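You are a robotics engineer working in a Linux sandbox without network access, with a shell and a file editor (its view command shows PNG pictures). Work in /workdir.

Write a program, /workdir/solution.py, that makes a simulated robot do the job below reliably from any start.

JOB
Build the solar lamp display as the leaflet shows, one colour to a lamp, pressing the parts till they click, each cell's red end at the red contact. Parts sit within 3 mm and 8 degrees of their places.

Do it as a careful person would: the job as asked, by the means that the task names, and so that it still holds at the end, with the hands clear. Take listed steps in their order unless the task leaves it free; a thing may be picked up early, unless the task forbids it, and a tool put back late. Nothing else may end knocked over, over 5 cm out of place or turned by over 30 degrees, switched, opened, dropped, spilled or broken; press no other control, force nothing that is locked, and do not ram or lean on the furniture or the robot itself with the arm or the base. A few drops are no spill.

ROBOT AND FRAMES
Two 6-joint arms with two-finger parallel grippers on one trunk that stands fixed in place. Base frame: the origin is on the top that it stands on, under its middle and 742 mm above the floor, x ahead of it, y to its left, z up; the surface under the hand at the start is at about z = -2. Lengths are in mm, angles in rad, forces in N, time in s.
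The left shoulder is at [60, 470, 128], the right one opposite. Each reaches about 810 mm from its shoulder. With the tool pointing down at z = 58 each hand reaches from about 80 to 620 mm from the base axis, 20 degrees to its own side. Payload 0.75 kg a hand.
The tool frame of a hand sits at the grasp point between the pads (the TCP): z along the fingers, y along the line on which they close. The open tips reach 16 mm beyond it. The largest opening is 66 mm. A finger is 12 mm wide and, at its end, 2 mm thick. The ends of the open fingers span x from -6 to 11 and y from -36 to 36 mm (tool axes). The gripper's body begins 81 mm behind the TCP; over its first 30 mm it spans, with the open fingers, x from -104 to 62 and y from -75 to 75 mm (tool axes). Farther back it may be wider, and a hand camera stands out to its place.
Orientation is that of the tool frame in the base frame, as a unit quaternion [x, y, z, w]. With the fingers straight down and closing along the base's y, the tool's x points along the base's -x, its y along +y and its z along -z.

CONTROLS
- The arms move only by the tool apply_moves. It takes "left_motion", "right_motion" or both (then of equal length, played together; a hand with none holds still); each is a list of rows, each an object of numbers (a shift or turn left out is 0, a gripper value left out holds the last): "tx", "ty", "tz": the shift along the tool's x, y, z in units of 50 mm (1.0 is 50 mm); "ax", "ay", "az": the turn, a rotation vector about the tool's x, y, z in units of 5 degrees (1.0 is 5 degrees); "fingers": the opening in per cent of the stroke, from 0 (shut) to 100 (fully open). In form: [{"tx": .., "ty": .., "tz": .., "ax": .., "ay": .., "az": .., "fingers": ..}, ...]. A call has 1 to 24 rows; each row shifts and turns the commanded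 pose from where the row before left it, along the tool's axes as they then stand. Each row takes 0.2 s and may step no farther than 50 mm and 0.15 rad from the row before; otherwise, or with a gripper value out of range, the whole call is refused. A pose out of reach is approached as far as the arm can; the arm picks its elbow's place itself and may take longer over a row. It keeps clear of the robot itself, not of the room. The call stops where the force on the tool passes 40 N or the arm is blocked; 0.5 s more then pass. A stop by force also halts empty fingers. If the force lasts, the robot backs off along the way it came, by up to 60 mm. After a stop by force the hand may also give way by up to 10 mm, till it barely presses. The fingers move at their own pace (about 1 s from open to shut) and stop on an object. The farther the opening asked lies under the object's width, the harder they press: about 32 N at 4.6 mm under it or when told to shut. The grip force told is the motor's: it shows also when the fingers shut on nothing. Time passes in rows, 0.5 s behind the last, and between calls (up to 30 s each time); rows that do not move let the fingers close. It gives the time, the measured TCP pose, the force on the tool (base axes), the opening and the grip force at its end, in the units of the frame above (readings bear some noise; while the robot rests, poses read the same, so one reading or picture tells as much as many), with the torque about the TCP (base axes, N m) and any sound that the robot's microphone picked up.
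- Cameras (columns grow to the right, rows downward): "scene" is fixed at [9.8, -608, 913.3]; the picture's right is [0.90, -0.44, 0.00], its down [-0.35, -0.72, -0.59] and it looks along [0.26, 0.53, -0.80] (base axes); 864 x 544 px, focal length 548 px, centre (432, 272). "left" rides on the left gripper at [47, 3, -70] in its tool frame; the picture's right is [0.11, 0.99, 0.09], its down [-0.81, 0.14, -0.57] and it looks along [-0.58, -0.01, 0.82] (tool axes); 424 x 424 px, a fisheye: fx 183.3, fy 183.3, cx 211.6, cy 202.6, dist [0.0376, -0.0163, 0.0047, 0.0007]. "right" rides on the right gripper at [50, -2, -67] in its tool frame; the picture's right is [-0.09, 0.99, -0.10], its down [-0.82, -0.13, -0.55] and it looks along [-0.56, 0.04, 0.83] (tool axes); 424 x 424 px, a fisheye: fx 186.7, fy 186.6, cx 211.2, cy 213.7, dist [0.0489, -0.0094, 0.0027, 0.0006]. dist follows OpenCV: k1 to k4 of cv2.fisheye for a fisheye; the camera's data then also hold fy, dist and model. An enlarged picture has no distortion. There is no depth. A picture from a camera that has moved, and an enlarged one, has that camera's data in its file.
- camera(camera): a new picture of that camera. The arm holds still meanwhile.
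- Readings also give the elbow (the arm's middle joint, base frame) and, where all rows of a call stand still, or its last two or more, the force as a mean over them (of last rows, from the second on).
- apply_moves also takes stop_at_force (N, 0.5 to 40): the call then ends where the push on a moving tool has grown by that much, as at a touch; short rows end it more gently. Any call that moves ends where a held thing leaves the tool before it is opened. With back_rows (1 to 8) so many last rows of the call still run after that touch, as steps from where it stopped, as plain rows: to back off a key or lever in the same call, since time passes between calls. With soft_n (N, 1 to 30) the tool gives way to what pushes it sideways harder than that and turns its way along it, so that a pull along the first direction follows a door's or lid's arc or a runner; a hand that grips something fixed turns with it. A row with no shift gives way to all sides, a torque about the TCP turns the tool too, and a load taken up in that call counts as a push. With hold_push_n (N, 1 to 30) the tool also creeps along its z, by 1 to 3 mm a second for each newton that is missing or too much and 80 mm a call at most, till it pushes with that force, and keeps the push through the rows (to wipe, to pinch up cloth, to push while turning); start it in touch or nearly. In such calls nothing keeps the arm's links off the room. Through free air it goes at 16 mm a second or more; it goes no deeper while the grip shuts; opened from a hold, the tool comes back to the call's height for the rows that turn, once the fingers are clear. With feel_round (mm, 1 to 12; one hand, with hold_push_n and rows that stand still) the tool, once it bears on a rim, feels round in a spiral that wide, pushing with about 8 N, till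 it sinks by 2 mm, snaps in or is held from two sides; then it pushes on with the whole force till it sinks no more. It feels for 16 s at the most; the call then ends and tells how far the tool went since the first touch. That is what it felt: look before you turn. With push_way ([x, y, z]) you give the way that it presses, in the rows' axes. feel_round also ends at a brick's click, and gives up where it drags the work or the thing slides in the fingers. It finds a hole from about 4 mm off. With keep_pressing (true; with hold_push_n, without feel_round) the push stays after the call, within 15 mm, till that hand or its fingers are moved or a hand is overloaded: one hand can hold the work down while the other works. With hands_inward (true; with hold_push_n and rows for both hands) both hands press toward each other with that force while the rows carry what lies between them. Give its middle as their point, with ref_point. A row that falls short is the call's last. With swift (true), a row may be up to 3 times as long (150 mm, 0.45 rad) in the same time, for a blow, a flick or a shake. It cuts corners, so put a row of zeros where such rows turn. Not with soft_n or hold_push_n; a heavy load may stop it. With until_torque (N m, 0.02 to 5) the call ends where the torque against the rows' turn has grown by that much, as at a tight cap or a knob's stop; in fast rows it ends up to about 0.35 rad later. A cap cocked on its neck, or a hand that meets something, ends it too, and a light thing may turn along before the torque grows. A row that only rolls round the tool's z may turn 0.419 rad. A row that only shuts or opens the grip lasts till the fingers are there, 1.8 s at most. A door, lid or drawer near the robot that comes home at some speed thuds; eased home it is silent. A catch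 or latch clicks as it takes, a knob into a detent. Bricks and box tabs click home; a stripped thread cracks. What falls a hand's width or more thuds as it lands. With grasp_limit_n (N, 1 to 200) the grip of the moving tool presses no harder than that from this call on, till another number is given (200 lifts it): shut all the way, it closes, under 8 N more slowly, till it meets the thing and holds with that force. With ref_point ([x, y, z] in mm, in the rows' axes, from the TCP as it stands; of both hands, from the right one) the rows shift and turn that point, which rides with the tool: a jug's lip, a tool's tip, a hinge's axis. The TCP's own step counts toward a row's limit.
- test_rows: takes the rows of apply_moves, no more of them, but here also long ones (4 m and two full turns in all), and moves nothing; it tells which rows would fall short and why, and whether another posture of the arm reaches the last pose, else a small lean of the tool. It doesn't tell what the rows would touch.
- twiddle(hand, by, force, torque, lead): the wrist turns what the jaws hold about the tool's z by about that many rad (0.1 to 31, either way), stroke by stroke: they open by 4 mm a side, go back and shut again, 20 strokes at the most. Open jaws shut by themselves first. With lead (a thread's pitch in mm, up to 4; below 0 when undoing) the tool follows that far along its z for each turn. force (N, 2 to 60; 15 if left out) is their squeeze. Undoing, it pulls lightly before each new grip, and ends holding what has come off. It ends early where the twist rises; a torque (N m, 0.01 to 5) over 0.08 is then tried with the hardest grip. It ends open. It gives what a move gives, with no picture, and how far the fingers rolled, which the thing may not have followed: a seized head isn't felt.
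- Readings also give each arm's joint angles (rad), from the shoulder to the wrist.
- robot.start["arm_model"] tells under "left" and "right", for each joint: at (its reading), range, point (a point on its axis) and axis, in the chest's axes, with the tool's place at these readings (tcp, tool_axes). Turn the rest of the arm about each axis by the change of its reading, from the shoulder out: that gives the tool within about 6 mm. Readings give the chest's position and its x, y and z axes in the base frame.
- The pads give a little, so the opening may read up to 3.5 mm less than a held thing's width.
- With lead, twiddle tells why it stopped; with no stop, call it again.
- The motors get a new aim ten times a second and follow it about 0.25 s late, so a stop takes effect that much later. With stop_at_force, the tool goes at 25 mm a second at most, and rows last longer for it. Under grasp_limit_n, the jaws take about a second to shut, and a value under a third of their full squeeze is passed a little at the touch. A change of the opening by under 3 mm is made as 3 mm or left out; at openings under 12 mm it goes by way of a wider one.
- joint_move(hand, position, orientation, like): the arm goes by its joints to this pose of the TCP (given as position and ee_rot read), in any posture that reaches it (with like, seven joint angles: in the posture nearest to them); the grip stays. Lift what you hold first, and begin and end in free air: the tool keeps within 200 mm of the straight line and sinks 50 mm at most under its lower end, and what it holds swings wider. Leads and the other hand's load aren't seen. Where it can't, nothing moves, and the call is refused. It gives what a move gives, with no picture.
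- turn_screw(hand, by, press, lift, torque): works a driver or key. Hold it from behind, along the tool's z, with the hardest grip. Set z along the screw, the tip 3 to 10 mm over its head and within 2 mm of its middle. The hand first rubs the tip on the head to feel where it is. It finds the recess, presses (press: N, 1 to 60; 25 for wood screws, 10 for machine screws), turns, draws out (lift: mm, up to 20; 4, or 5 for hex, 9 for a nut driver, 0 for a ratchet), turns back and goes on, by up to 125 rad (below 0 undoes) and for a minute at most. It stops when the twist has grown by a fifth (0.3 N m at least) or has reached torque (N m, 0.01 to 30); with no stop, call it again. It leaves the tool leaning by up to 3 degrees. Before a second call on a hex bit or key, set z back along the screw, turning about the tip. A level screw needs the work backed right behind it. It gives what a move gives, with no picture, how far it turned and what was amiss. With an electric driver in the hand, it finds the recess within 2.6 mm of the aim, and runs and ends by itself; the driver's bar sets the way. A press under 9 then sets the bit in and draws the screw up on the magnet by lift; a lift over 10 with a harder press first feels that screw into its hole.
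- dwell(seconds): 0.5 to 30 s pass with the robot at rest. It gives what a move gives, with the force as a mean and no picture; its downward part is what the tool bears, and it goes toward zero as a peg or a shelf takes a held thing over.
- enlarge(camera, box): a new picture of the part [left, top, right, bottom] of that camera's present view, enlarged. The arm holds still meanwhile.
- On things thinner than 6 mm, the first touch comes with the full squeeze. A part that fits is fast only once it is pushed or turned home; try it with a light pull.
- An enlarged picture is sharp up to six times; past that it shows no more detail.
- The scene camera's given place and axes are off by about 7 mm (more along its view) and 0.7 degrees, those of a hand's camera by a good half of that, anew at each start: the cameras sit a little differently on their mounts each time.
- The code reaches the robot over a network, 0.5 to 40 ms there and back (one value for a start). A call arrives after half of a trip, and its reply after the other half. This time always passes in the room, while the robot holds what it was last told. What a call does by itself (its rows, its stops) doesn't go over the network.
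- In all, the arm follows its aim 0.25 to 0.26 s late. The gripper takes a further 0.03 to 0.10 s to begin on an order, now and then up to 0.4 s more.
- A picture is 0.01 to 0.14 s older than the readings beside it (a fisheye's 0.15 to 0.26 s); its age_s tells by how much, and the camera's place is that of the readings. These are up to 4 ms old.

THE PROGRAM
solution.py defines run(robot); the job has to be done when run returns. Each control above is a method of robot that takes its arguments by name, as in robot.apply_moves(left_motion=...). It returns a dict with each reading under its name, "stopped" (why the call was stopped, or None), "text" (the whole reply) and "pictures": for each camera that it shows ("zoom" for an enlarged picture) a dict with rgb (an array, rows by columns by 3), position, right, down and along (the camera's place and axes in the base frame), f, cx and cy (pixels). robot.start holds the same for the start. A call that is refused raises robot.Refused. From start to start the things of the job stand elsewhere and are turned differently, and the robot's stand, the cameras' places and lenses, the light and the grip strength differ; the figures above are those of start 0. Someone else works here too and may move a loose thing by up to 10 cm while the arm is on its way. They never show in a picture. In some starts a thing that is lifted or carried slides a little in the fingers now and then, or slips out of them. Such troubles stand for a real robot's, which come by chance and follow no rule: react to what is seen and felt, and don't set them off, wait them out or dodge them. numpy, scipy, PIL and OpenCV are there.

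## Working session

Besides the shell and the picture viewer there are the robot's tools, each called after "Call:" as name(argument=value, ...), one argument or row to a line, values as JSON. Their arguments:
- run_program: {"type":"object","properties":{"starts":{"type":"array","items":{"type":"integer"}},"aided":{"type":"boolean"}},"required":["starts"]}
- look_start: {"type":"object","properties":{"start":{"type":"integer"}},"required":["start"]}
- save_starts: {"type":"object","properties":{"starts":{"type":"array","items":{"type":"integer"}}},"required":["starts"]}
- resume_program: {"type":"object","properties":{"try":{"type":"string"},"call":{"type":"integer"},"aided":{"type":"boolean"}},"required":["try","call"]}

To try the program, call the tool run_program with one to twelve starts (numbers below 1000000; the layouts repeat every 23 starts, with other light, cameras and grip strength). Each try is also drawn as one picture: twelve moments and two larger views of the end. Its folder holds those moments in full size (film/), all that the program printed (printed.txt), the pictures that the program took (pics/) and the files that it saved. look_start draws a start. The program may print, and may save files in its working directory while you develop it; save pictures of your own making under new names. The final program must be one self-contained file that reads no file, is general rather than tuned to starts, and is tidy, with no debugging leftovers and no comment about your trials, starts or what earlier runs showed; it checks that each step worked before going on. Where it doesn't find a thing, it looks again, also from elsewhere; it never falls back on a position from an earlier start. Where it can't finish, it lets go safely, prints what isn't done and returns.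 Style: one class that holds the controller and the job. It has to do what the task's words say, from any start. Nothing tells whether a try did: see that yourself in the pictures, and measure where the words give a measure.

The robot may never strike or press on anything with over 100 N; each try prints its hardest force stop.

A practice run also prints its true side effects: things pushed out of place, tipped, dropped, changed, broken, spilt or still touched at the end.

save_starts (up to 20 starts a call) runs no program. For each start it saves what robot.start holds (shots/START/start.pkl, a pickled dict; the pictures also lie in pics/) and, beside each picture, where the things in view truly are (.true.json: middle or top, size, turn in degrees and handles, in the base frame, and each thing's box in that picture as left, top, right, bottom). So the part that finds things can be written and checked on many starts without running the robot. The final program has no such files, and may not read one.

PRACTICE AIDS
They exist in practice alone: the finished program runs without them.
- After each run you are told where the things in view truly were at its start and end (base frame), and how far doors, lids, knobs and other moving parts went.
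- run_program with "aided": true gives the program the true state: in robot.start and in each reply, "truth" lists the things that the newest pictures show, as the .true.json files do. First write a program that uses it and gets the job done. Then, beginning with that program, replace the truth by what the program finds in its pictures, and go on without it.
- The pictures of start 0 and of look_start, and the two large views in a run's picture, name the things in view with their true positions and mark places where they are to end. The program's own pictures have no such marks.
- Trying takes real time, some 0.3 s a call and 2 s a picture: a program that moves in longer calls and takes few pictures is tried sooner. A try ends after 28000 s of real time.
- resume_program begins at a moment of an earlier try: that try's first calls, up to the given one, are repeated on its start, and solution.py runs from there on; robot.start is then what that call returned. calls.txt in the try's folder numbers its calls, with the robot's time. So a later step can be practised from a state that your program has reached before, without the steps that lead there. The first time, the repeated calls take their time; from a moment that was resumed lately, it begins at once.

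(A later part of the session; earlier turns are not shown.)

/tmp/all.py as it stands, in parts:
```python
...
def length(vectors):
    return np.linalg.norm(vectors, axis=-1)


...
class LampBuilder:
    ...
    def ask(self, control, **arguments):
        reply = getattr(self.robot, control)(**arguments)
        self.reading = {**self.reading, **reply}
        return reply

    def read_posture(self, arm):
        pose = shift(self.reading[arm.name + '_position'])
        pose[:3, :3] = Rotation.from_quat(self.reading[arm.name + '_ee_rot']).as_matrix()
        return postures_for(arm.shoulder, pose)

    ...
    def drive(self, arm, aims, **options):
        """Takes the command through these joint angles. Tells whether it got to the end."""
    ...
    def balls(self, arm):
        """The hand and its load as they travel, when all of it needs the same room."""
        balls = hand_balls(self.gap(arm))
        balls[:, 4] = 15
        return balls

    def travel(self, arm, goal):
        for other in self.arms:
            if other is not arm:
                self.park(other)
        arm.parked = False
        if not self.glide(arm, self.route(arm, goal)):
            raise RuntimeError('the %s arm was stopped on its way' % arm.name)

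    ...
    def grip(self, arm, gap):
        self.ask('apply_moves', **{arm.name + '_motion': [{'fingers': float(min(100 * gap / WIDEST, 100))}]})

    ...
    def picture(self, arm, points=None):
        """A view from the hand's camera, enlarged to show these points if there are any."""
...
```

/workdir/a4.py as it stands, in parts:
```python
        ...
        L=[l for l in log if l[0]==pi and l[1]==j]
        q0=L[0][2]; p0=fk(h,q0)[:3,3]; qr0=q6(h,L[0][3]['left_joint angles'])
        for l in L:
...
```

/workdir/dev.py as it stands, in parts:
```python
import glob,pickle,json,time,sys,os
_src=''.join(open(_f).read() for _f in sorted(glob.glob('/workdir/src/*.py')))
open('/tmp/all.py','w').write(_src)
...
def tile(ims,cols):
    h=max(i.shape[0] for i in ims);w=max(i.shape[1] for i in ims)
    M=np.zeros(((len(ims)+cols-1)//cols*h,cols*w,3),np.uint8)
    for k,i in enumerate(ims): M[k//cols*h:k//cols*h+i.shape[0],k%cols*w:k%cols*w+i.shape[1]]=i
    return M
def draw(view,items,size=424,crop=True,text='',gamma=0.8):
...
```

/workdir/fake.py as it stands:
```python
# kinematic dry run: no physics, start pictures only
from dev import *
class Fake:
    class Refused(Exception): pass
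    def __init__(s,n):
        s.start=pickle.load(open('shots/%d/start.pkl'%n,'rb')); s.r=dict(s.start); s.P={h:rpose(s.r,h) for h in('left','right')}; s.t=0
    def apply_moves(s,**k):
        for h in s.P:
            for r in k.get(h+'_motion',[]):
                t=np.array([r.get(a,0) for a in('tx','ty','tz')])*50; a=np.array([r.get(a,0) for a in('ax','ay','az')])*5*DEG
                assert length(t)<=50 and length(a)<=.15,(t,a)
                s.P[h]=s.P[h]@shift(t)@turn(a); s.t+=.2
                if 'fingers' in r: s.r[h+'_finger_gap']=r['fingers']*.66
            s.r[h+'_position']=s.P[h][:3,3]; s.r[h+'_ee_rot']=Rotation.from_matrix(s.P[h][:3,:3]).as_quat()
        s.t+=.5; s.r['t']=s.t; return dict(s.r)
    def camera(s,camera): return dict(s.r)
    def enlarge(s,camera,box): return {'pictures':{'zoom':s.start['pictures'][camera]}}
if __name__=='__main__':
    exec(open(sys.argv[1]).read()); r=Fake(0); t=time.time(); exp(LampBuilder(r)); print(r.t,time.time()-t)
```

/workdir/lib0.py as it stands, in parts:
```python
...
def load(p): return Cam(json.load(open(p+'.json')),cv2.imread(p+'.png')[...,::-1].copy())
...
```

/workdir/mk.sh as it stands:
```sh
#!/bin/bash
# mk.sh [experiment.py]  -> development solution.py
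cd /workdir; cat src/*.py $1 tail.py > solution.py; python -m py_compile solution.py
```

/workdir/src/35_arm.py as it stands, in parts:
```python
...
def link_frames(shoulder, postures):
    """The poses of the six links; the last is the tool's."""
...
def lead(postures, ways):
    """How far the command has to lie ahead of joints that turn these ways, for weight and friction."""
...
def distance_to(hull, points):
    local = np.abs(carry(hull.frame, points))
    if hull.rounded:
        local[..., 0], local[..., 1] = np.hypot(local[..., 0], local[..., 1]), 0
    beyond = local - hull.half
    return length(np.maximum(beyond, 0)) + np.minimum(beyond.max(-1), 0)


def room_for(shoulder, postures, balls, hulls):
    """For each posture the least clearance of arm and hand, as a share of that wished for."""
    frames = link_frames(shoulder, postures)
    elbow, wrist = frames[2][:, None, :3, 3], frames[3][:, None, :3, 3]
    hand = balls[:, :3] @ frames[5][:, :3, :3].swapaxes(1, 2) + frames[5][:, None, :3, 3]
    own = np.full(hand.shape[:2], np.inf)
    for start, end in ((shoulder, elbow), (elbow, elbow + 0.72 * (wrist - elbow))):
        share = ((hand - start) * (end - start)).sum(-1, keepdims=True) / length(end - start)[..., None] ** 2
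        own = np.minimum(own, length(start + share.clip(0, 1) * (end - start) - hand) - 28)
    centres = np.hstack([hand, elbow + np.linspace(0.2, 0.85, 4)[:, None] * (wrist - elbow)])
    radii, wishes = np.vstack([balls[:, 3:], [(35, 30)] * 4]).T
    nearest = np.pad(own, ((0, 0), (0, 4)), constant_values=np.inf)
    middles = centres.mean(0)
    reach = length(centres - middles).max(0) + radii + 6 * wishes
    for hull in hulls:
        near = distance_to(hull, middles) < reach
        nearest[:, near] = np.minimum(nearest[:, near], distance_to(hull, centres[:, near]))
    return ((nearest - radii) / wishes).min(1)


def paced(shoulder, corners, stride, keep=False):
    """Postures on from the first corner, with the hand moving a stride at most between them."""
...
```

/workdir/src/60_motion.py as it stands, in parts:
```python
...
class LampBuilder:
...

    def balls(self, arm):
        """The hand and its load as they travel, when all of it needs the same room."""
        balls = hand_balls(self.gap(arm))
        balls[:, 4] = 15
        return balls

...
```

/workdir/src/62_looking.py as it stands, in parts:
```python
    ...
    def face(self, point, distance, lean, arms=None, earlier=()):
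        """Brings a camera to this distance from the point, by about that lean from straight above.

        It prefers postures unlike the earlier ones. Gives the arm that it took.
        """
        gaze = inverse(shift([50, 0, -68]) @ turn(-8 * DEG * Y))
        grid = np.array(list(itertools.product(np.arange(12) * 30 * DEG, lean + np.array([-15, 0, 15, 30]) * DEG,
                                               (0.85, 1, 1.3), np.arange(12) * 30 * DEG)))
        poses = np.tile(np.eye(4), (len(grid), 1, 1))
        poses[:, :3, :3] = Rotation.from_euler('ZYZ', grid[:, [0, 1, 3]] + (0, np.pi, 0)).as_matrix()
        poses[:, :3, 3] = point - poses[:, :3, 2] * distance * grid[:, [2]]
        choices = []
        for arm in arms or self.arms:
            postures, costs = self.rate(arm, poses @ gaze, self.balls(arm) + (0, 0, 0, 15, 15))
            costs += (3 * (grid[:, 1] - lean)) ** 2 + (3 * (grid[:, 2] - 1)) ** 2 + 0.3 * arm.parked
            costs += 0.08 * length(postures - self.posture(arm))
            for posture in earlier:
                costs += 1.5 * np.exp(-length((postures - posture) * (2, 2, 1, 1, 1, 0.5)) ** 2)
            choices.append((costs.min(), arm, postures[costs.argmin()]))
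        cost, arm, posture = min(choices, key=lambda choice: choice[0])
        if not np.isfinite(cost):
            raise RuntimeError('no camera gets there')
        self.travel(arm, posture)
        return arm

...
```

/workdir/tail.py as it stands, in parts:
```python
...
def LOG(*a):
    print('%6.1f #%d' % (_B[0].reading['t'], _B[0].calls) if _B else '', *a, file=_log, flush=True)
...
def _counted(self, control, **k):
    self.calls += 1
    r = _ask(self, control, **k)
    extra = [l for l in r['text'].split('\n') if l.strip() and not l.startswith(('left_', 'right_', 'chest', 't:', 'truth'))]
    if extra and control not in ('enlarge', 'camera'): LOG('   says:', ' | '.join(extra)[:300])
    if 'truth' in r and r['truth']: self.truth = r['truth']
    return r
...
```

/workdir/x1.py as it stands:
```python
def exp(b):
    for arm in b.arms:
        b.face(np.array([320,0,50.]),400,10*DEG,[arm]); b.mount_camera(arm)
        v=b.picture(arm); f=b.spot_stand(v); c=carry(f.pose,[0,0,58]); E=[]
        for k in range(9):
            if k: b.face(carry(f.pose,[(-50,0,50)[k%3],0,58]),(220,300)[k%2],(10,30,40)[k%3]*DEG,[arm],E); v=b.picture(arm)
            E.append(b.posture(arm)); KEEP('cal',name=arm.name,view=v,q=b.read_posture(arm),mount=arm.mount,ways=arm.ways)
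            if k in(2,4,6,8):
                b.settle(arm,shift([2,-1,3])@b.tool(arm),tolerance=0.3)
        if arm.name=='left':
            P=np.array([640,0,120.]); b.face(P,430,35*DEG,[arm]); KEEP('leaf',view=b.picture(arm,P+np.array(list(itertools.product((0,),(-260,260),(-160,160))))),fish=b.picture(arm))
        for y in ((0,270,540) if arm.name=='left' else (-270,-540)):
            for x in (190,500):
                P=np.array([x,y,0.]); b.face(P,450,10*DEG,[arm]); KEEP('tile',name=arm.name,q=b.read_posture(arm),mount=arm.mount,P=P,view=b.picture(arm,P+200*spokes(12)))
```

```bash
cd /workdir; export OPENBLAS_NUM_THREADS=1; cat > ed.py <<'E'
import glob
def sub(old,new,count=1):
    hits=[f for f in glob.glob('/workdir/src/*.py') if old in open(f).read()]
    n=sum(open(f).read().count(old) for f in hits)
    assert n==count or (count==0 and n>0),(n,old[:80])
    for f in hits:
        s=open(f).read(); open(f,'w').write(s.replace(old,new))
def redef(name,new):
    "replace a whole def (function or method)"
    import re
    for f in glob.glob('/workdir/src/*.py'):
        s=open(f).read(); m=re.search(r'^( {0,4})def %s\('%name,s,re.M)
        if m and (len(m.group(1))==len(new)-len(new.lstrip(' ')) or not new):
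            ind=len(m.group(1)); e=re.search(r'\n\n+(?= {0,%d}\S)|\n*\Z'%ind,s[m.end():])
            open(f,'w').write(s[:m.start()]+new.rstrip('\n')+s[m.end()+(e.start() if new else e.end()):]); return
    raise KeyError(name)
E
python - <<'E'
from ed import *
redef('room_for','''def room_for(shoulder, postures, balls, hulls):
    """For each posture the least clearance of arm and hand, as a share of that wished for."""
    frames = link_frames(shoulder, postures)
    elbow, wrist = frames[2][:, None, :3, 3], frames[3][:, None, :3, 3]
    hand = balls[:, :3] @ frames[5][:, :3, :3].swapaxes(1, 2) + frames[5][:, None, :3, 3]
    centres = np.hstack([hand, elbow + np.linspace(0.2, 0.85, 4)[:, None] * (wrist - elbow)])
    radii, wishes = np.vstack([balls[:, 3:], [(35, 30)] * 4]).T
    room = np.full(centres.shape[:2], 5.0)
    outer = np.flatnonzero(radii < 30)
    for start, end in ((shoulder, elbow), (elbow, elbow + 0.75 * (wrist - elbow))):
        offsets, link = centres[:, outer] - start, end - start
        share = (offsets * link).sum(-1) / length(link) ** 2
        apart = length(share.clip(0, 1)[..., None] * link - offsets) - 28 - radii[outer]
        room[:, outer] = np.minimum(room[:, outer], apart / 10)
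    middles = centres.mean(0)
    reach = length(centres - middles).max(0) + radii + 3 * wishes
    for hull in hulls:
        near = distance_to(hull, middles) < reach
        room[:, near] = np.minimum(room[:, near], (distance_to(hull, centres[:, near]) - radii[near]) / wishes[near])
    return room.min(1)
''')
sub("self.balls(arm) + (0, 0, 0, 15, 15))","self.balls(arm, 45))")
sub("def balls(self, arm):","def balls(self, arm, wish=15):")
sub("balls[:, 4] = 15","balls[:, 4] = wish")
E
python fake.py x1.py; ./mk.sh x1.py
```

```text
mount left 0.9 [-1.38  2.76  2.4 ] [ 0.18 -0.1  -0.28]
stand (658.432373046875, -161.6732177734375) (232.42840576171875, 710.6127319335938) [np.float64(0.27), np.float64(0.27)] [ 660.64 -113.84  -45.52] 176.94163715583892Traceback (most recent call last):
  File "/workdir/fake.py", line 19, in <module>
    exec(open(sys.argv[1]).read()); r=Fake(0); t=time.time(); exp(LampBuilder(r)); print(r.t,time.time()-t)
                                                              ~~~^^^^^^^^^^^^^^^^
  File "<string>", line 6, in exp
  File "/tmp/all.py", line 830, in face
    raise RuntimeError('no camera gets there')
RuntimeError: no camera gets there
```

Call:
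run_program(
  starts=[0,1],
  aided=true,
)

```text
start 0: the program ran to its end; ended at 183 s after 121 calls; force stops 0; side effects: none; picture: runs/011_start0/film.png
truly, at the start (base frame, mm): lamp display stand middle [273.0, 41.0, 28.0], turned -91.0 degrees; price sign middle [303.0, 313.0, 53.0], turned -2.0 degrees; black lamp spike middle [391.0, 90.0, 9.0], turned -46.0 degrees; black lamp tube middle [328.0, 384.0, 59.0], turned -12.0 degrees; black lamp lens middle [530.0, -300.0, 28.0], turned 98.0 degrees; black lamp head middle [493.0, -377.0, 13.0], turned -159.0 degrees; rechargeable cell middle [204.0, 454.0, 14.0], turned 94.0 degrees; black lamp lid middle [285.0, -464.0, 10.0], turned 173.0 degrees; white lamp spike middle [411.0, 493.0, 10.0], turned -56.0 degrees; white lamp tube middle [452.0, 270.0, 10.0], turned 50.0 degrees; white lamp lens middle [381.0, 3.0, 28.0], turned -98.0 degrees; white lamp head middle [28.0, -330.0, 13.0], turned 35.0 degrees; rechargeable cell middle [233.0, 326.0, 14.0], turned -36.0 degrees; white lamp lid middle [380.0, -222.0, 10.0], turned -132.0 degrees; orange lamp spike middle [196.0, 355.0, 16.0], turned -83.0 degrees; orange lamp tube middle [369.0, 200.0, 10.0], turned -84.0 degrees
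truly, at the end (base frame, mm): lamp display stand middle [273.0, 41.0, 28.0], turned -91.0 degrees; price sign middle [303.0, 313.0, 53.0], turned -2.0 degrees; black lamp spike middle [391.0, 90.0, 9.0], turned -46.0 degrees; black lamp tube middle [328.0, 384.0, 59.0], turned -12.0 degrees; black lamp lens middle [530.0, -300.0, 28.0], turned 98.0 degrees; black lamp head middle [493.0, -377.0, 13.0], turned -159.0 degrees; rechargeable cell middle [204.0, 454.0, 14.0], turned 94.0 degrees; black lamp lid middle [285.0, -464.0, 10.0], turned 173.0 degrees; white lamp spike middle [411.0, 493.0, 10.0], turned -56.0 degrees; white lamp tube middle [452.0, 270.0, 10.0], turned 50.0 degrees; white lamp lens middle [381.0, 3.0, 28.0], turned -98.0 degrees; white lamp head middle [28.0, -330.0, 13.0], turned 35.0 degrees; rechargeable cell middle [233.0, 326.0, 14.0], turned -36.0 degrees; white lamp lid middle [380.0, -222.0, 10.0], turned -132.0 degrees; orange lamp spike middle [196.0, 355.0, 16.0], turned -83.0 degrees; orange lamp tube middle [369.0, 200.0, 10.0], turned -84.0 degrees

start 1: the program ran to its end; ended at 188 s after 116 calls; force stops 0; side effects: none; picture: runs/011_start1/film.png
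truly, at the start (base frame, mm): lamp display stand middle [288.0, -109.0, 26.0], turned 124.0 degrees; price sign middle [372.0, 141.0, 48.0], turned 6.0 degrees; black lamp spike middle [333.0, 67.0, 8.0], turned 92.0 degrees; black lamp tube middle [403.0, 173.0, 53.0], turned 157.0 degrees; black lamp lens middle [390.0, -659.0, 26.0], turned 148.0 degrees; black lamp head middle [477.0, -465.0, 12.0], turned -45.0 degrees; rechargeable cell middle [125.0, 355.0, 5.0], turned -35.0 degrees; black lamp lid middle [369.0, -351.0, 9.0], turned -75.0 degrees; white lamp spike middle [482.0, 246.0, 8.0], turned 62.0 degrees; white lamp tube middle [373.0, 404.0, 9.0], turned -49.0 degrees; white lamp lens middle [273.0, -583.0, 26.0], turned -175.0 degrees; white lamp head middle [289.0, -360.0, 12.0], turned -156.0 degrees; rechargeable cell middle [214.0, 254.0, 5.0], turned 69.0 degrees; white lamp lid middle [581.0, -500.0, 9.0], turned 70.0 degrees; orange lamp spike middle [249.0, 356.0, 8.0], turned 126.0 degrees; orange lamp tube middle [198.0, 97.0, 9.0], turned 130.0 degrees
truly, at the end (base frame, mm): lamp display stand middle [288.0, -109.0, 26.0], turned 124.0 degrees; price sign middle [372.0, 141.0, 48.0], turned 6.0 degrees; black lamp spike middle [333.0, 67.0, 8.0], turned 92.0 degrees; black lamp tube middle [403.0, 173.0, 53.0], turned 157.0 degrees; black lamp lens middle [390.0, -659.0, 26.0], turned 148.0 degrees; black lamp head middle [477.0, -465.0, 12.0], turned -45.0 degrees; rechargeable cell middle [125.0, 355.0, 5.0], turned -35.0 degrees; black lamp lid middle [369.0, -351.0, 9.0], turned -75.0 degrees; white lamp spike middle [482.0, 246.0, 8.0], turned 62.0 degrees; white lamp tube middle [373.0, 404.0, 9.0], turned -49.0 degrees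; white lamp lens middle [273.0, -583.0, 26.0], turned -175.0 degrees; white lamp head middle [289.0, -360.0, 12.0], turned -156.0 degrees; white lamp lid middle [581.0, -500.0, 9.0], turned 70.0 degrees; orange lamp spike middle [249.0, 356.0, 8.0], turned 126.0 degrees; orange lamp tube middle [198.0, 97.0, 9.0], turned 130.0 degrees; orange lamp lens middle [486.0, -304.0, 26.0], turned -135.0 degrees
```

```bash
cd /workdir; export OPENBLAS_NUM_THREADS=1; cut -c1-250 runs/011_start0/log.txt | head -20;  cut -c1-250 runs/011_start1/log.txt | head; cat >> dev.py <<'E'
def kept(run,*tags):
    out=[]
    with open('/workdir/runs/%s/keep.pkl'%run,'rb') as f:
        while True:
            try: t,n,d=pickle.load(f)
            except Exception: return out
            if t in tags or not tags: out.append(Record(tag=t,call=n,**d))
E
python - <<'E'
from dev import *
for run in('011_start0','011_start1'):
    s=''
    for k in kept(run,'settle'): s+=('\n' if k.k==0 else '')+'%.1f '%length(k.miss)
    print(s)
for k in kept(run,'settle')[:12]: print(k.k,k.miss,k.dq*1000)
ims=[draw(k.view,[],400,crop=False) for k in kept('011_start0','tile','leaf')]+[draw(k.view,[],400,crop=False) for k in kept('011_start0','cal')[:4]]
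print([(k.view.rgb.shape,k.view.focal[0],k.view.box.round()) for k in kept('011_start0','tile','leaf')])
cv2.imwrite('v/a.png',tile(ims,5))
E
```

```text
   5.5 #1    says: right joints allow a turn about the tool's z of: [2.967, -2.967]
  10.1 #2    says: left joints allow a turn about the tool's z of: [5.585, -0.349]
  10.1 #3 mount left 0.85 [-1.28  2.67  2.18] [ 0.27 -0.11 -0.32]
  10.1 #4 stand (277.7023620605469, 50.33064270019531) (365.2471618652344, 107.51030731201172) [np.float64(0.57), np.float64(0.67)] [278.41  50.85  13.64] -92.49710698491855
  14.4 #5    says: left joints allow a turn about the tool's z of: [5.411, -0.524]
  19.8 #7    says: left joints allow a turn about the tool's z of: [3.665, -2.443]
  20.5 #8    says: left joints allow a turn about the tool's z of: [3.491, -2.443]
  21.2 #10    says: left joints allow a turn about the tool's z of: [3.491, -2.443]
  22.0 #11    says: left joints allow a turn about the tool's z of: [3.491, -2.443]
  22.7 #12    says: left joints allow a turn about the tool's z of: [3.665, -2.443]
  23.4 #13    says: left joints allow a turn about the tool's z of: [3.491, -2.443]
  24.1 #14    says: left joints allow a turn about the tool's z of: [3.491, -2.443]
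  25.1 #15    says: left joints allow a turn about the tool's z of: [3.491, -2.443]
  30.5 #16    says: left joints allow a turn about the tool's z of: [0.873, -5.061]
  31.2 #17    says: left joints allow a turn about the tool's z of: [0.873, -5.061]
  34.0 #19    says: left joints allow a turn about the tool's z of: [1.222, -4.887]
  34.7 #21    says: left joints allow a turn about the tool's z of: [1.222, -4.887]
  35.4 #22    says: left joints allow a turn about the tool's z of: [1.222, -4.887]
  36.1 #23    says: left joints allow a turn about the tool's z of: [1.222, -4.887]
  36.9 #24    says: left joints allow a turn about the tool's z of: [1.222, -4.887]
   3.8 #1    says: right joints allow a turn about the tool's z of: [2.967, -2.967]
   8.3 #2    says: left joints allow a turn about the tool's z of: [5.585, -0.349]
   8.3 #3 mount left 0.92 [-7.86  2.36  8.08] [-0.15 -0.1  -0.17]
   8.3 #4 stand (285.0885925292969, -98.45252990722656) (94.47282409667969, 322.5203552246094) [np.float64(0.73), np.float64(0.66)] [ 284.76 -119.08  -45.52] 121.11213903254743
  12.1 #5    says: left joints allow a turn about the tool's z of: [5.76, -0.175]
  15.7 #7    says: left joints allow a turn about the tool's z of: [5.061, -0.873]
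  16.6 #9    says: left joints allow a turn about the tool's z of: [5.061, -0.873]
  17.4 #10    says: left joints allow a turn about the tool's z of: [5.061, -0.873]
  18.2 #11    says: left joints allow a turn about the tool's z of: [5.061, -0.873]
  19.0 #12    says: left joints allow a turn about the tool's z of: [5.061, -0.873]

3.7 3.5 4.6 5.9 5.5 4.8 
3.7 1.7 2.2 1.8 1.4 1.3 
3.7 0.7 2.6 0.5 1.1 3.1 
3.7 1.3 1.1 3.6 3.3 1.2 
3.7 3.3 5.1 5.4 4.9 2.0 
3.7 1.3 0.6 2.2 0.9 1.6 
3.7 1.0 3.3 2.9 1.4 1.5 
3.7 2.0 3.0 1.9 3.0 2.6 

3.7 1.4 2.3 4.4 4.8 3.5 
3.7 3.1 3.9 6.2 2.0 2.9 
3.7 1.0 1.0 2.2 2.1 1.4 
3.7 1.8 2.2 2.5 1.1 2.2 
3.7 1.6 1.4 5.0 4.9 1.2 
3.7 1.4 3.4 6.1 6.5 5.1 
3.7 0.2 
3.7 0.6 1.0 2.3 4.5 2.4 
0 [-2.  1. -3.] [ -4.02  -5.76  19.77   0.45  -9.29 -11.23]
1 [-1.38  0.29  0.01] [-3.45 -3.08  6.11  2.39 -2.44  3.08]
2 [-2.02 -0.36 -1.06] [-0.95  5.19 -8.86 -8.43  7.07 -4.16]
3 [ 3.77 -0.25  2.24] [ 5.6  -2.27 -1.25  4.77 -4.14  9.17]
4 [-1.81  1.41 -4.27] [-0.76 -1.04 12.3  -8.12 -1.88 -8.69]
5 [ 2.31 -0.81  2.49] [-0.29  4.14 -9.74 13.86  4.15  1.89]
0 [-2.  1. -3.] [ -2.24  -6.79  20.55  -1.79 -13.35   4.36]
1 [-0.32  0.44 -3.01] [-1.96  5.14 -1.83  6.8   4.96 -4.46]
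2 [-0.38 -1.21  3.68] [-0.5  -3.14 -4.15 -4.39 -0.82 -4.44]
3 [ 0.89  3.14 -5.3 ] [ 0.78 -3.49 18.54 10.11 -9.24  5.32]
4 [-0.82 -0.6   1.68] [  3.17   6.54 -14.23 -11.8   17.28  -6.09]
5 [2.6  0.98 0.84] [ 1.48 -4.7   4.1   8.78 -8.56  3.85]
[((424, 424, 3), np.float64(147.1), array([ 89.,  10., 290., 215.])), ((424, 424, 3), np.float64(300.7), array([136.,  36., 306., 200.])), ((424, 424, 3), np.float64(297.2), array([152.,  37., 317., 201.])), ((424, 424, 3), np.float64(146.7), array([131.,  15., 324., 205.])), ((424, 424, 3), np.float64(301.6), array([142.,  37., 312., 202.])), ((424, 424, 3), np.float64(147.9), array([134.,  12., 328., 202.])), ((424, 424, 3), np.float64(292.9), array([143.,  34., 311., 199.])), ((424, 424, 3), np.float64(238.2), array([103.,  25., 300., 219.])), ((424, 424, 3), np.float64(312.0), array([110.,  46., 283., 215.])), ((424, 424, 3), np.float64(238.3), array([102.,  25., 298., 219.])), ((424, 424, 3), np.float64(315.0), array([109.,  48., 281., 216.]))]
```

View /workdir/v/a.png

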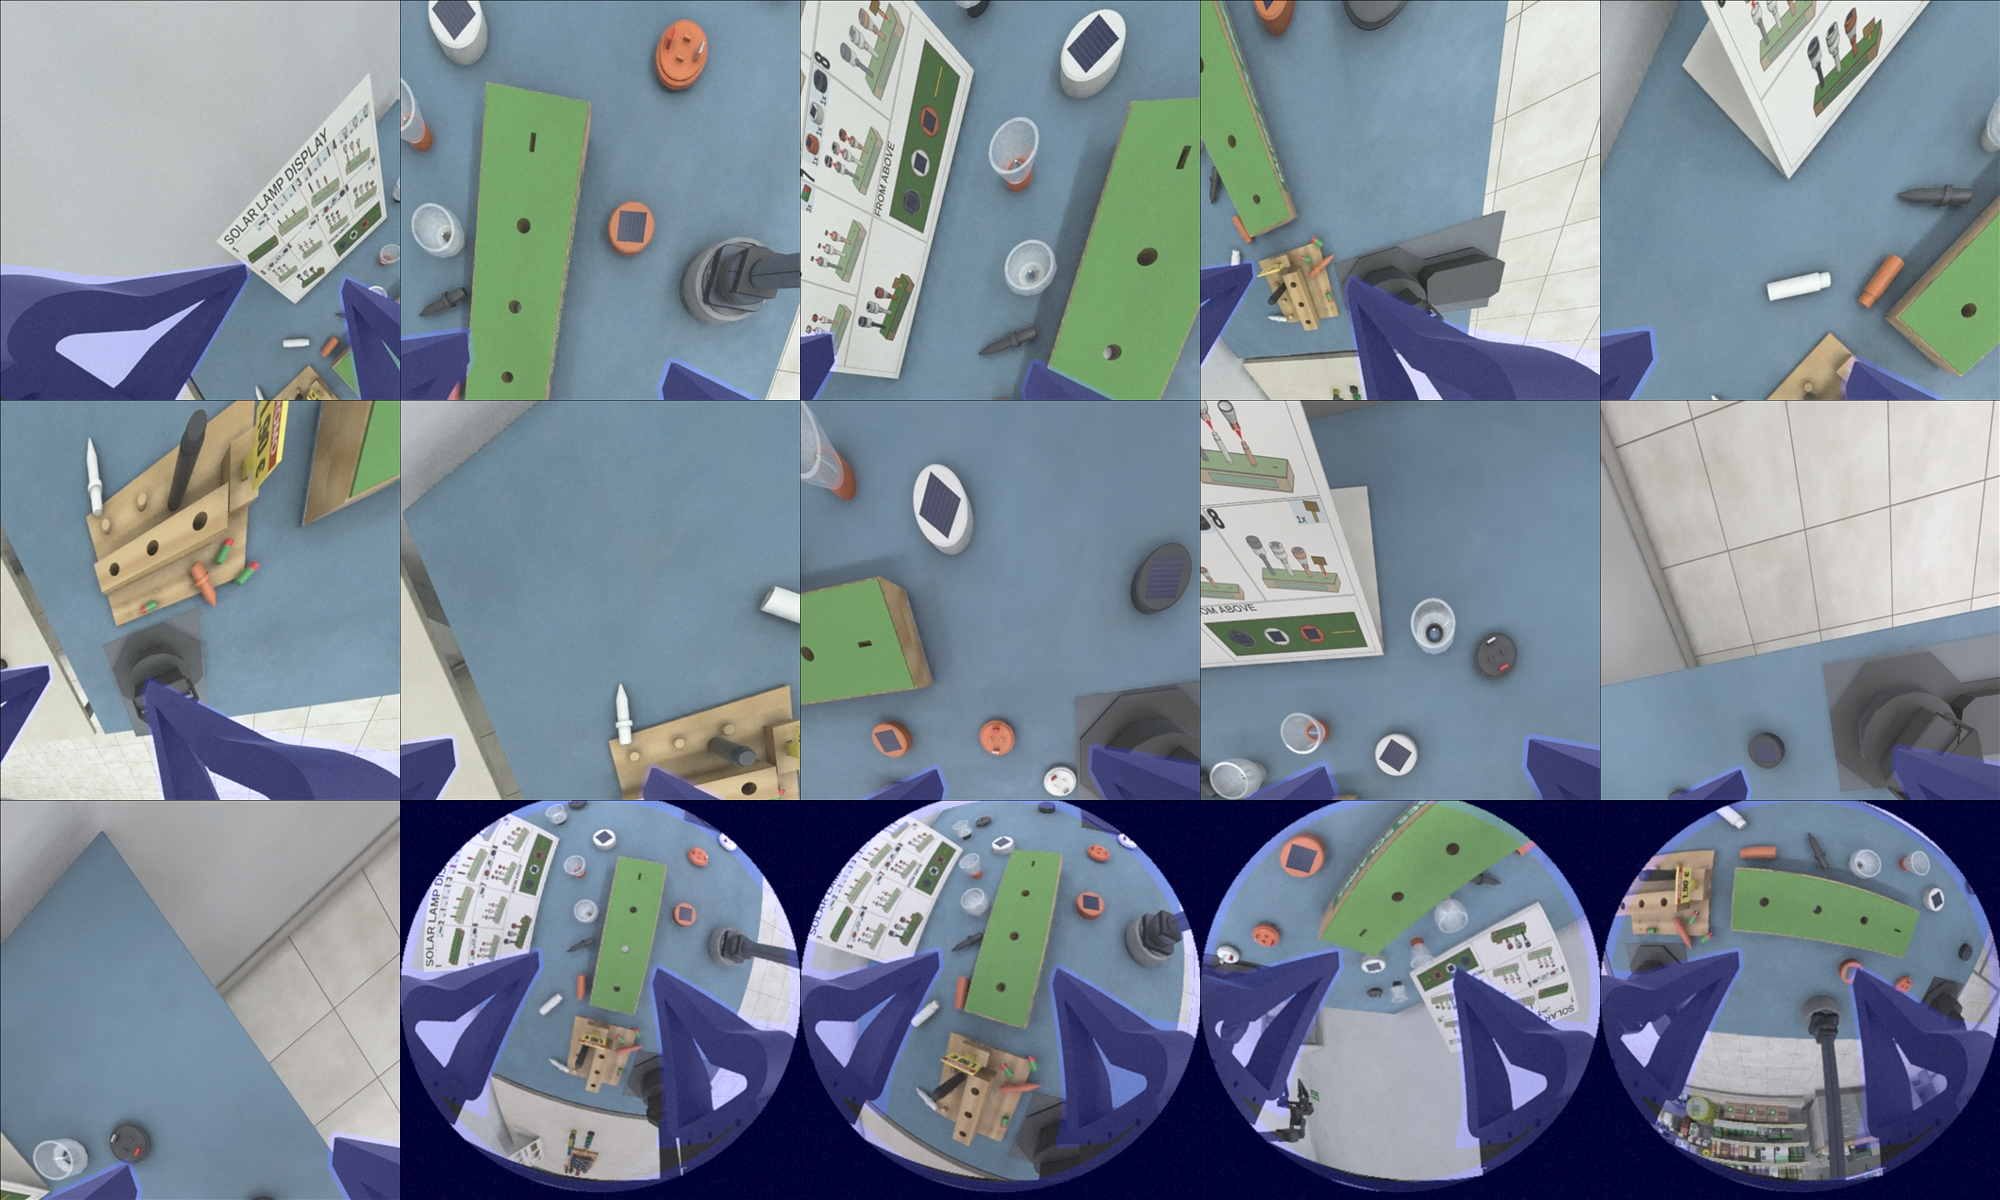

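```bash
cd /workdir; export OPENBLAS_NUM_THREADS=1; sed -i "s/'t:', 'truth'))/'t:', 'truth', 'left joints', 'right joints'))/" tail.py; tail -1 runs/011_start0/log.txt; python - <<'E'
from dev import *
np.set_printoptions(precision=1)
for run in('011_start0','011_start1'):
    D=kept(run,'drive'); c=0
    for a,b in zip(D,D[1:]):
        if b.n<=2 and a.name==b.name and c<14: c+=1; print('   daim',(b.aim-a.aim)*1e3,'dq',(b.q-a.q)*1e3,'ways',a.ways)
        elif b.n>2 and c<14: print(b.name,b.n,'res',(b.aim-b.q-lead(b.q,b.ways))*1e3,b.ways,lead(b.q,0)[[1,2]]*1e3)
E
```

```text
 183.2 #121 real 110 cpu 5
left 20 res [ 3.1 16.2 15.7 -4.3 -3.9  4.9] [-1.  1. -1. -1.  1. -1.] [-21.5 -15.8]
left 14 res [ 6.  15.2  8.6 -7.  14.8  3.7] [ 0.5 -1.   1.  -1.  -1.   1. ] [ -9.  -19.6]
left 25 res [  3.6  13.9  15.  -28.5  -6.2   6.3] [-1.  1. -1.  1.  1.  1.] [-23.1 -18.9]
   daim [ 11.  -10.8 -29.5   9.2  13.2   4.3] dq [ -0.7   5.7 -14.6  -6.8   7.5   7.5] ways [-1.  1. -1.  1.  1.  1.]
   daim [  0.  -27.5   1.8  15.9  -2.8   0. ] dq [ 9.6 -7.4 -1.7  8.4 -2.1 11.4] ways [ 1.  1. -1. -1.  1.  1.]
   daim [-10.   27.5  18.7 -15.9   2.8 -14.9] dq [ -7.2   9.1   5.9 -16.3   4.5 -22.3] ways [ 1.  -1.  -0.9  1.   0.6  1. ]
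   daim [ 10.  -27.5 -20.5  15.9 -12.9  14.9] dq [  1.8  -4.5 -12.   17.8 -12.3  17.4] ways [-1.   1.   0.7 -1.   1.  -1. ]
   daim [  0.    2.2  24.1 -15.9  12.9 -14.9] dq [  2.8  -4.6  16.  -17.2  18.4  -0.4] ways [ 1. -1. -1.  1. -1.  1.]
   daim [ -7.   25.3 -24.1  15.9 -12.9   0. ] dq [ -0.7  10.1 -13.1  26.3 -17.6  -8.4] ways [ 1.  -0.8  1.  -1.   1.  -1. ]
left 25 res [ 5.3 -1.6 15.4 -2.6 -8.7  6.7] [ 1. -1. -1. -1.  1.  1.] [-18.9 -17.6]
left 11 res [ -4.   -1.3  -4.4 -10.5  11.3   3.4] [-1. -1.  1.  1. -1. -1.] [-15.7 -17.7]
   daim [ 20.3   4.3 -29.8 -10.2   5.   24.5] dq [  6.9   0.8 -19.5 -20.   11.3  30.2] ways [-1. -1.  1.  1. -1. -1.]
   daim [ -2.5  -2.7  23.2  14.6 -12.  -14. ] dq [ -0.2  -3.3  19.5  28.7 -13.8 -33.7] ways [ 1.  -0.7 -1.  -1.   1.   1. ]
   daim [ -1.7  21.6 -23.2 -14.6  12.   14. ] dq [  0.1   8.  -18.7 -29.3  11.9  31.3] ways [ 0.5 -1.   1.   1.  -1.  -1. ]
   daim [ -2.3 -21.6  23.2  14.6 -12.  -14. ] dq [  0.4  -6.4   8.3  19.6  -6.5 -17.2] ways [ 0.2  1.  -1.  -1.   1.   1. ]
   daim [ -3.6  12.4  -4.6 -14.6   7.8  14. ] dq [-0.4 -1.5  4.  -6.9  0.1  3.9] ways [-0.3 -1.   1.   1.  -1.  -1. ]
   daim [  0.    9.3 -18.6  10.6   4.2  -2.9] dq [ -0.4  10.7 -17.9  -4.    6.6  10. ] ways [-1.   0.1  0.6 -1.   0.3  1. ]
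left 33 res [ 5.7 -0.9  8.   1.6 -0.2  9.6] [ 1.  1. -1. -1.  1. -1.] [-27.4 -17.6]
left 21 res [  1.9   0.2   6.  -10.8   2.1   7.2] [-1. -1.  1.  1. -1. -1.] [-18.7 -18.1]
   daim [  8.2  29.8 -46.9  11.2  21.2  -8.2] dq [  0.6  10.  -22.8   5.7  15.6  -1.1] ways [-1. -1.  1.  1. -1. -1.]
   daim [  1.9 -24.1  23.5 -11.  -11.9   0.7] dq [ -1.4  -8.7  11.  -11.1  -6.5  -6.8] ways [ 0.6  1.  -1.   1.   1.  -1. ]
left 19 res [  2.8  40.3 -20.3   3.5  18.1   7.5] [-1.  1. -1. -1.  1. -1.] [-21.1 -16. ]
left 12 res [  5.2  23.4   3.6 -16.4  11.1  15.2] [-1.  1.  1.  1. -1. -1.] [-20.1 -19.2]
left 15 res [  3.1  22.2  12.7 -23.8  -1.4   7.4] [-1.  1. -1.  1.  1.  1.] [-28.8 -17.8]
   daim [ 10.9 -16.5 -32.4  20.1  10.7   3.9] dq [  0.6   2.7 -13.7   1.9   6.8  14.3] ways [-1.  1. -1.  1.  1.  1.]
   daim [  0.   0.   0. -14.   0. -15.] dq [  2.5   8.3 -15.  -10.8   9.5  -7.2] ways [ 1.   1.  -1.   0.6  1.   1. ]
   daim [  0.  -32.1  23.2  17.2 -11.4  15. ] dq [  6.5  -7.5   7.6  13.2 -11.2  13.3] ways [ 1.  1. -1. -1.  1. -1.]
   daim [-10.   30.3   0.  -17.2  11.4 -15. ] dq [ -6.4   1.2  13.6 -12.9   2.3 -17.9] ways [ 1. -1.  1.  1. -1.  1.]
   daim [  3.2   1.8 -23.2  17.2   0.   15. ] dq [  0.5   5.2 -22.   22.    6.   10.6] ways [-1.   0.9  1.  -1.   1.  -1. ]
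   daim [  1.2 -32.1  23.2 -17.2 -11.4 -11.8] dq [ -0.6 -10.5  17.  -23.4 -15.3  -4.4] ways [-0.4  1.  -1.   1.   1.   1. ]
left 34 res [  1.6   7.6 -10.2  15.9   9.8  -1.8] [ 1. -1.  1. -1. -1.  1.] [-28.4 -19.1]
left 13 res [ 4.6 -1.   1.4 13.   4.7 -8.9] [ 1. -1.  1. -1. -1.  1.] [-26.5 -18.5]
   daim [ -2.4  37.9 -45.8  -0.1  21.  -10.9] dq [  0.3  11.9 -22.4   8.6  18.3  -8.8] ways [ 1. -1.  1. -1. -1.  1.]
   daim [  0.  -30.3  18.1 -11.1 -12.4  15.4] dq [  1.5  -8.3  -2.3 -11.2  -5.8   0. ] ways [ 1.   1.  -1.   0.5  1.  -1. ]
   daim [ 0.  30.3  5.7 14.9  4.2  0. ] dq [ 1.3 -0.3 22.7 14.5 -8.4  9.8] ways [ 1.  -1.   0.5 -1.  -1.   1. ]
   daim [ -3.3   0.  -23.8 -14.9   8.2 -15.4] dq [  2.4  10.  -32.8 -21.9  26.5 -11.4] ways [ 1.   1.   1.   1.  -0.3  1. ]
   daim [ -6.7 -30.3  23.8  14.9 -12.4  15.4] dq [ -1.7 -11.2  18.3  20.6 -25.8   9.9] ways [ 0.3  1.  -1.  -1.   1.  -1. ]
   daim [  0.   30.3 -23.8 -14.9  12.4 -15.4] dq [ -4.1   4.9  -0.2 -17.2   7.2  -4.8] ways [-1. -1.  1.  1. -1.  1.]
left 13 res [-1.3  1.8 -5.2  8.4  9.  -8.3] [-1. -1.  1.  1. -1. -1.] [-18.1 -19.1]
left 29 res [ 1.3 -6.1  8.9 12.1 -4.  -4.8] [ 1.  1. -1. -1.  1. -1.] [-31.4 -18.7]
   daim [  0.7  21.1 -46.   -5.6  25.   -2.4] dq [  1.2  11.3 -29.6   6.2  16.9 -10.3] ways [ 1.  1. -1. -1.  1. -1.]
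   daim [ 0.   0.   0.  -5.5  0.  15. ] dq [ -0.2   6.3 -12.5  -1.2  11.6   4.7] ways [ 1.   1.  -1.  -0.2  1.  -1. ]
```

```bash
cd /workdir; export OPENBLAS_NUM_THREADS=1; cat > x2.py <<'E'
def exp(b):
    np.set_printoptions(precision=0)
    arm=b.arms[0]
    def qr():
        q=b.reading['left_joint angles']; return np.array([-q[0],q[1],q[3],-q[4],q[5],-q[6]])
    def rep(t): LOG(t,'aim',(arm.aim-A)*1e3,'q',(qr()-A)*1e3,'lag',(arm.aim-qr())*1e3,'ik-q',(b.read_posture(arm)-qr())*1e3)
    A=np.array([-0.7,0.15,1.5,0.3,1.3,0.4]); B=np.array([0.3,-0.2,1.7,-0.5,1.0,-1.5]); one=np.ones(6)*1e-3*(1,1,-1,1,1,1)
    b.travel(arm,A); rep('trav')
    b.ask('dwell',seconds=1); rep('dwell')
    b.drive(arm,np.linspace(A-40*one,A,5)); rep('ramp')
    for k in list(range(-3,-28,-3))+list(range(-24,1,3)):
        b.drive(arm,(A+k*one)[None]); rep('st')
    for k in (-15,0,-15,0,-30,0,-30,0):
        b.drive(arm,(A+k*one)[None]); rep('jump')
    for k in (-30,0,-30,0):
        b.drive(arm,np.linspace(arm.aim,A+k*one,6)[1:]); rep('slow')
    for i in range(3):
        b.drive(arm,paced(arm.shoulder,np.array([A,B]),38)); b.drive(arm,paced(arm.shoulder,np.array([B,A]),38)); rep('back')
        b.ask('dwell',seconds=1); rep('dwell')
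        b.drive(arm,np.linspace(A-40*one,A,5)); rep('ramp')
    for g in (30,66,0,66):
        b.grip(arm,g); rep('grip')
        b.drive(arm,np.linspace(A-40*one,A,5)); rep('ramp')
    for i in range(2):
        b.picture(arm); b.drive(arm,np.linspace(A-40*one,A,5)); rep('pic ramp')
E
./mk.sh x2.py
```

```text
(no output)
```

Call:
run_program(
  starts=[0],
  aided=true,
)

```text
start 0: the program ran to its end; ended at 99 s after 64 calls; force stops 0; side effects: none; picture: runs/012_start0/film.png
truly, at the start (base frame, mm): lamp display stand middle [273.0, 41.0, 28.0], turned -91.0 degrees; price sign middle [303.0, 313.0, 53.0], turned -2.0 degrees; black lamp spike middle [391.0, 90.0, 9.0], turned -46.0 degrees; black lamp tube middle [328.0, 384.0, 59.0], turned -12.0 degrees; black lamp lens middle [530.0, -300.0, 28.0], turned 98.0 degrees; black lamp head middle [493.0, -377.0, 13.0], turned -159.0 degrees; rechargeable cell middle [204.0, 454.0, 14.0], turned 94.0 degrees; black lamp lid middle [285.0, -464.0, 10.0], turned 173.0 degrees; white lamp spike middle [411.0, 493.0, 10.0], turned -56.0 degrees; white lamp tube middle [452.0, 270.0, 10.0], turned 50.0 degrees; white lamp lens middle [381.0, 3.0, 28.0], turned -98.0 degrees; white lamp head middle [28.0, -330.0, 13.0], turned 35.0 degrees; rechargeable cell middle [233.0, 326.0, 14.0], turned -36.0 degrees; white lamp lid middle [380.0, -222.0, 10.0], turned -132.0 degrees; orange lamp spike middle [196.0, 355.0, 16.0], turned -83.0 degrees; orange lamp tube middle [369.0, 200.0, 10.0], turned -84.0 degrees
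truly, at the end (base frame, mm): lamp display stand middle [273.0, 41.0, 28.0], turned -91.0 degrees; price sign middle [303.0, 313.0, 53.0], turned -2.0 degrees; black lamp spike middle [391.0, 90.0, 9.0], turned -46.0 degrees; black lamp tube middle [328.0, 384.0, 59.0], turned -12.0 degrees; black lamp lens middle [530.0, -300.0, 28.0], turned 98.0 degrees; black lamp head middle [493.0, -377.0, 13.0], turned -159.0 degrees; rechargeable cell middle [204.0, 454.0, 14.0], turned 94.0 degrees; black lamp lid middle [285.0, -464.0, 10.0], turned 173.0 degrees; white lamp spike middle [411.0, 493.0, 10.0], turned -56.0 degrees; white lamp tube middle [452.0, 270.0, 10.0], turned 50.0 degrees; white lamp lens middle [381.0, 3.0, 28.0], turned -98.0 degrees; rechargeable cell middle [233.0, 326.0, 14.0], turned -36.0 degrees; white lamp lid middle [380.0, -222.0, 10.0], turned -132.0 degrees; orange lamp spike middle [196.0, 355.0, 16.0], turned -83.0 degrees; orange lamp tube middle [369.0, 200.0, 10.0], turned -84.0 degrees; orange lamp lens middle [429.0, -112.0, 28.0], turned 156.0 degrees
```

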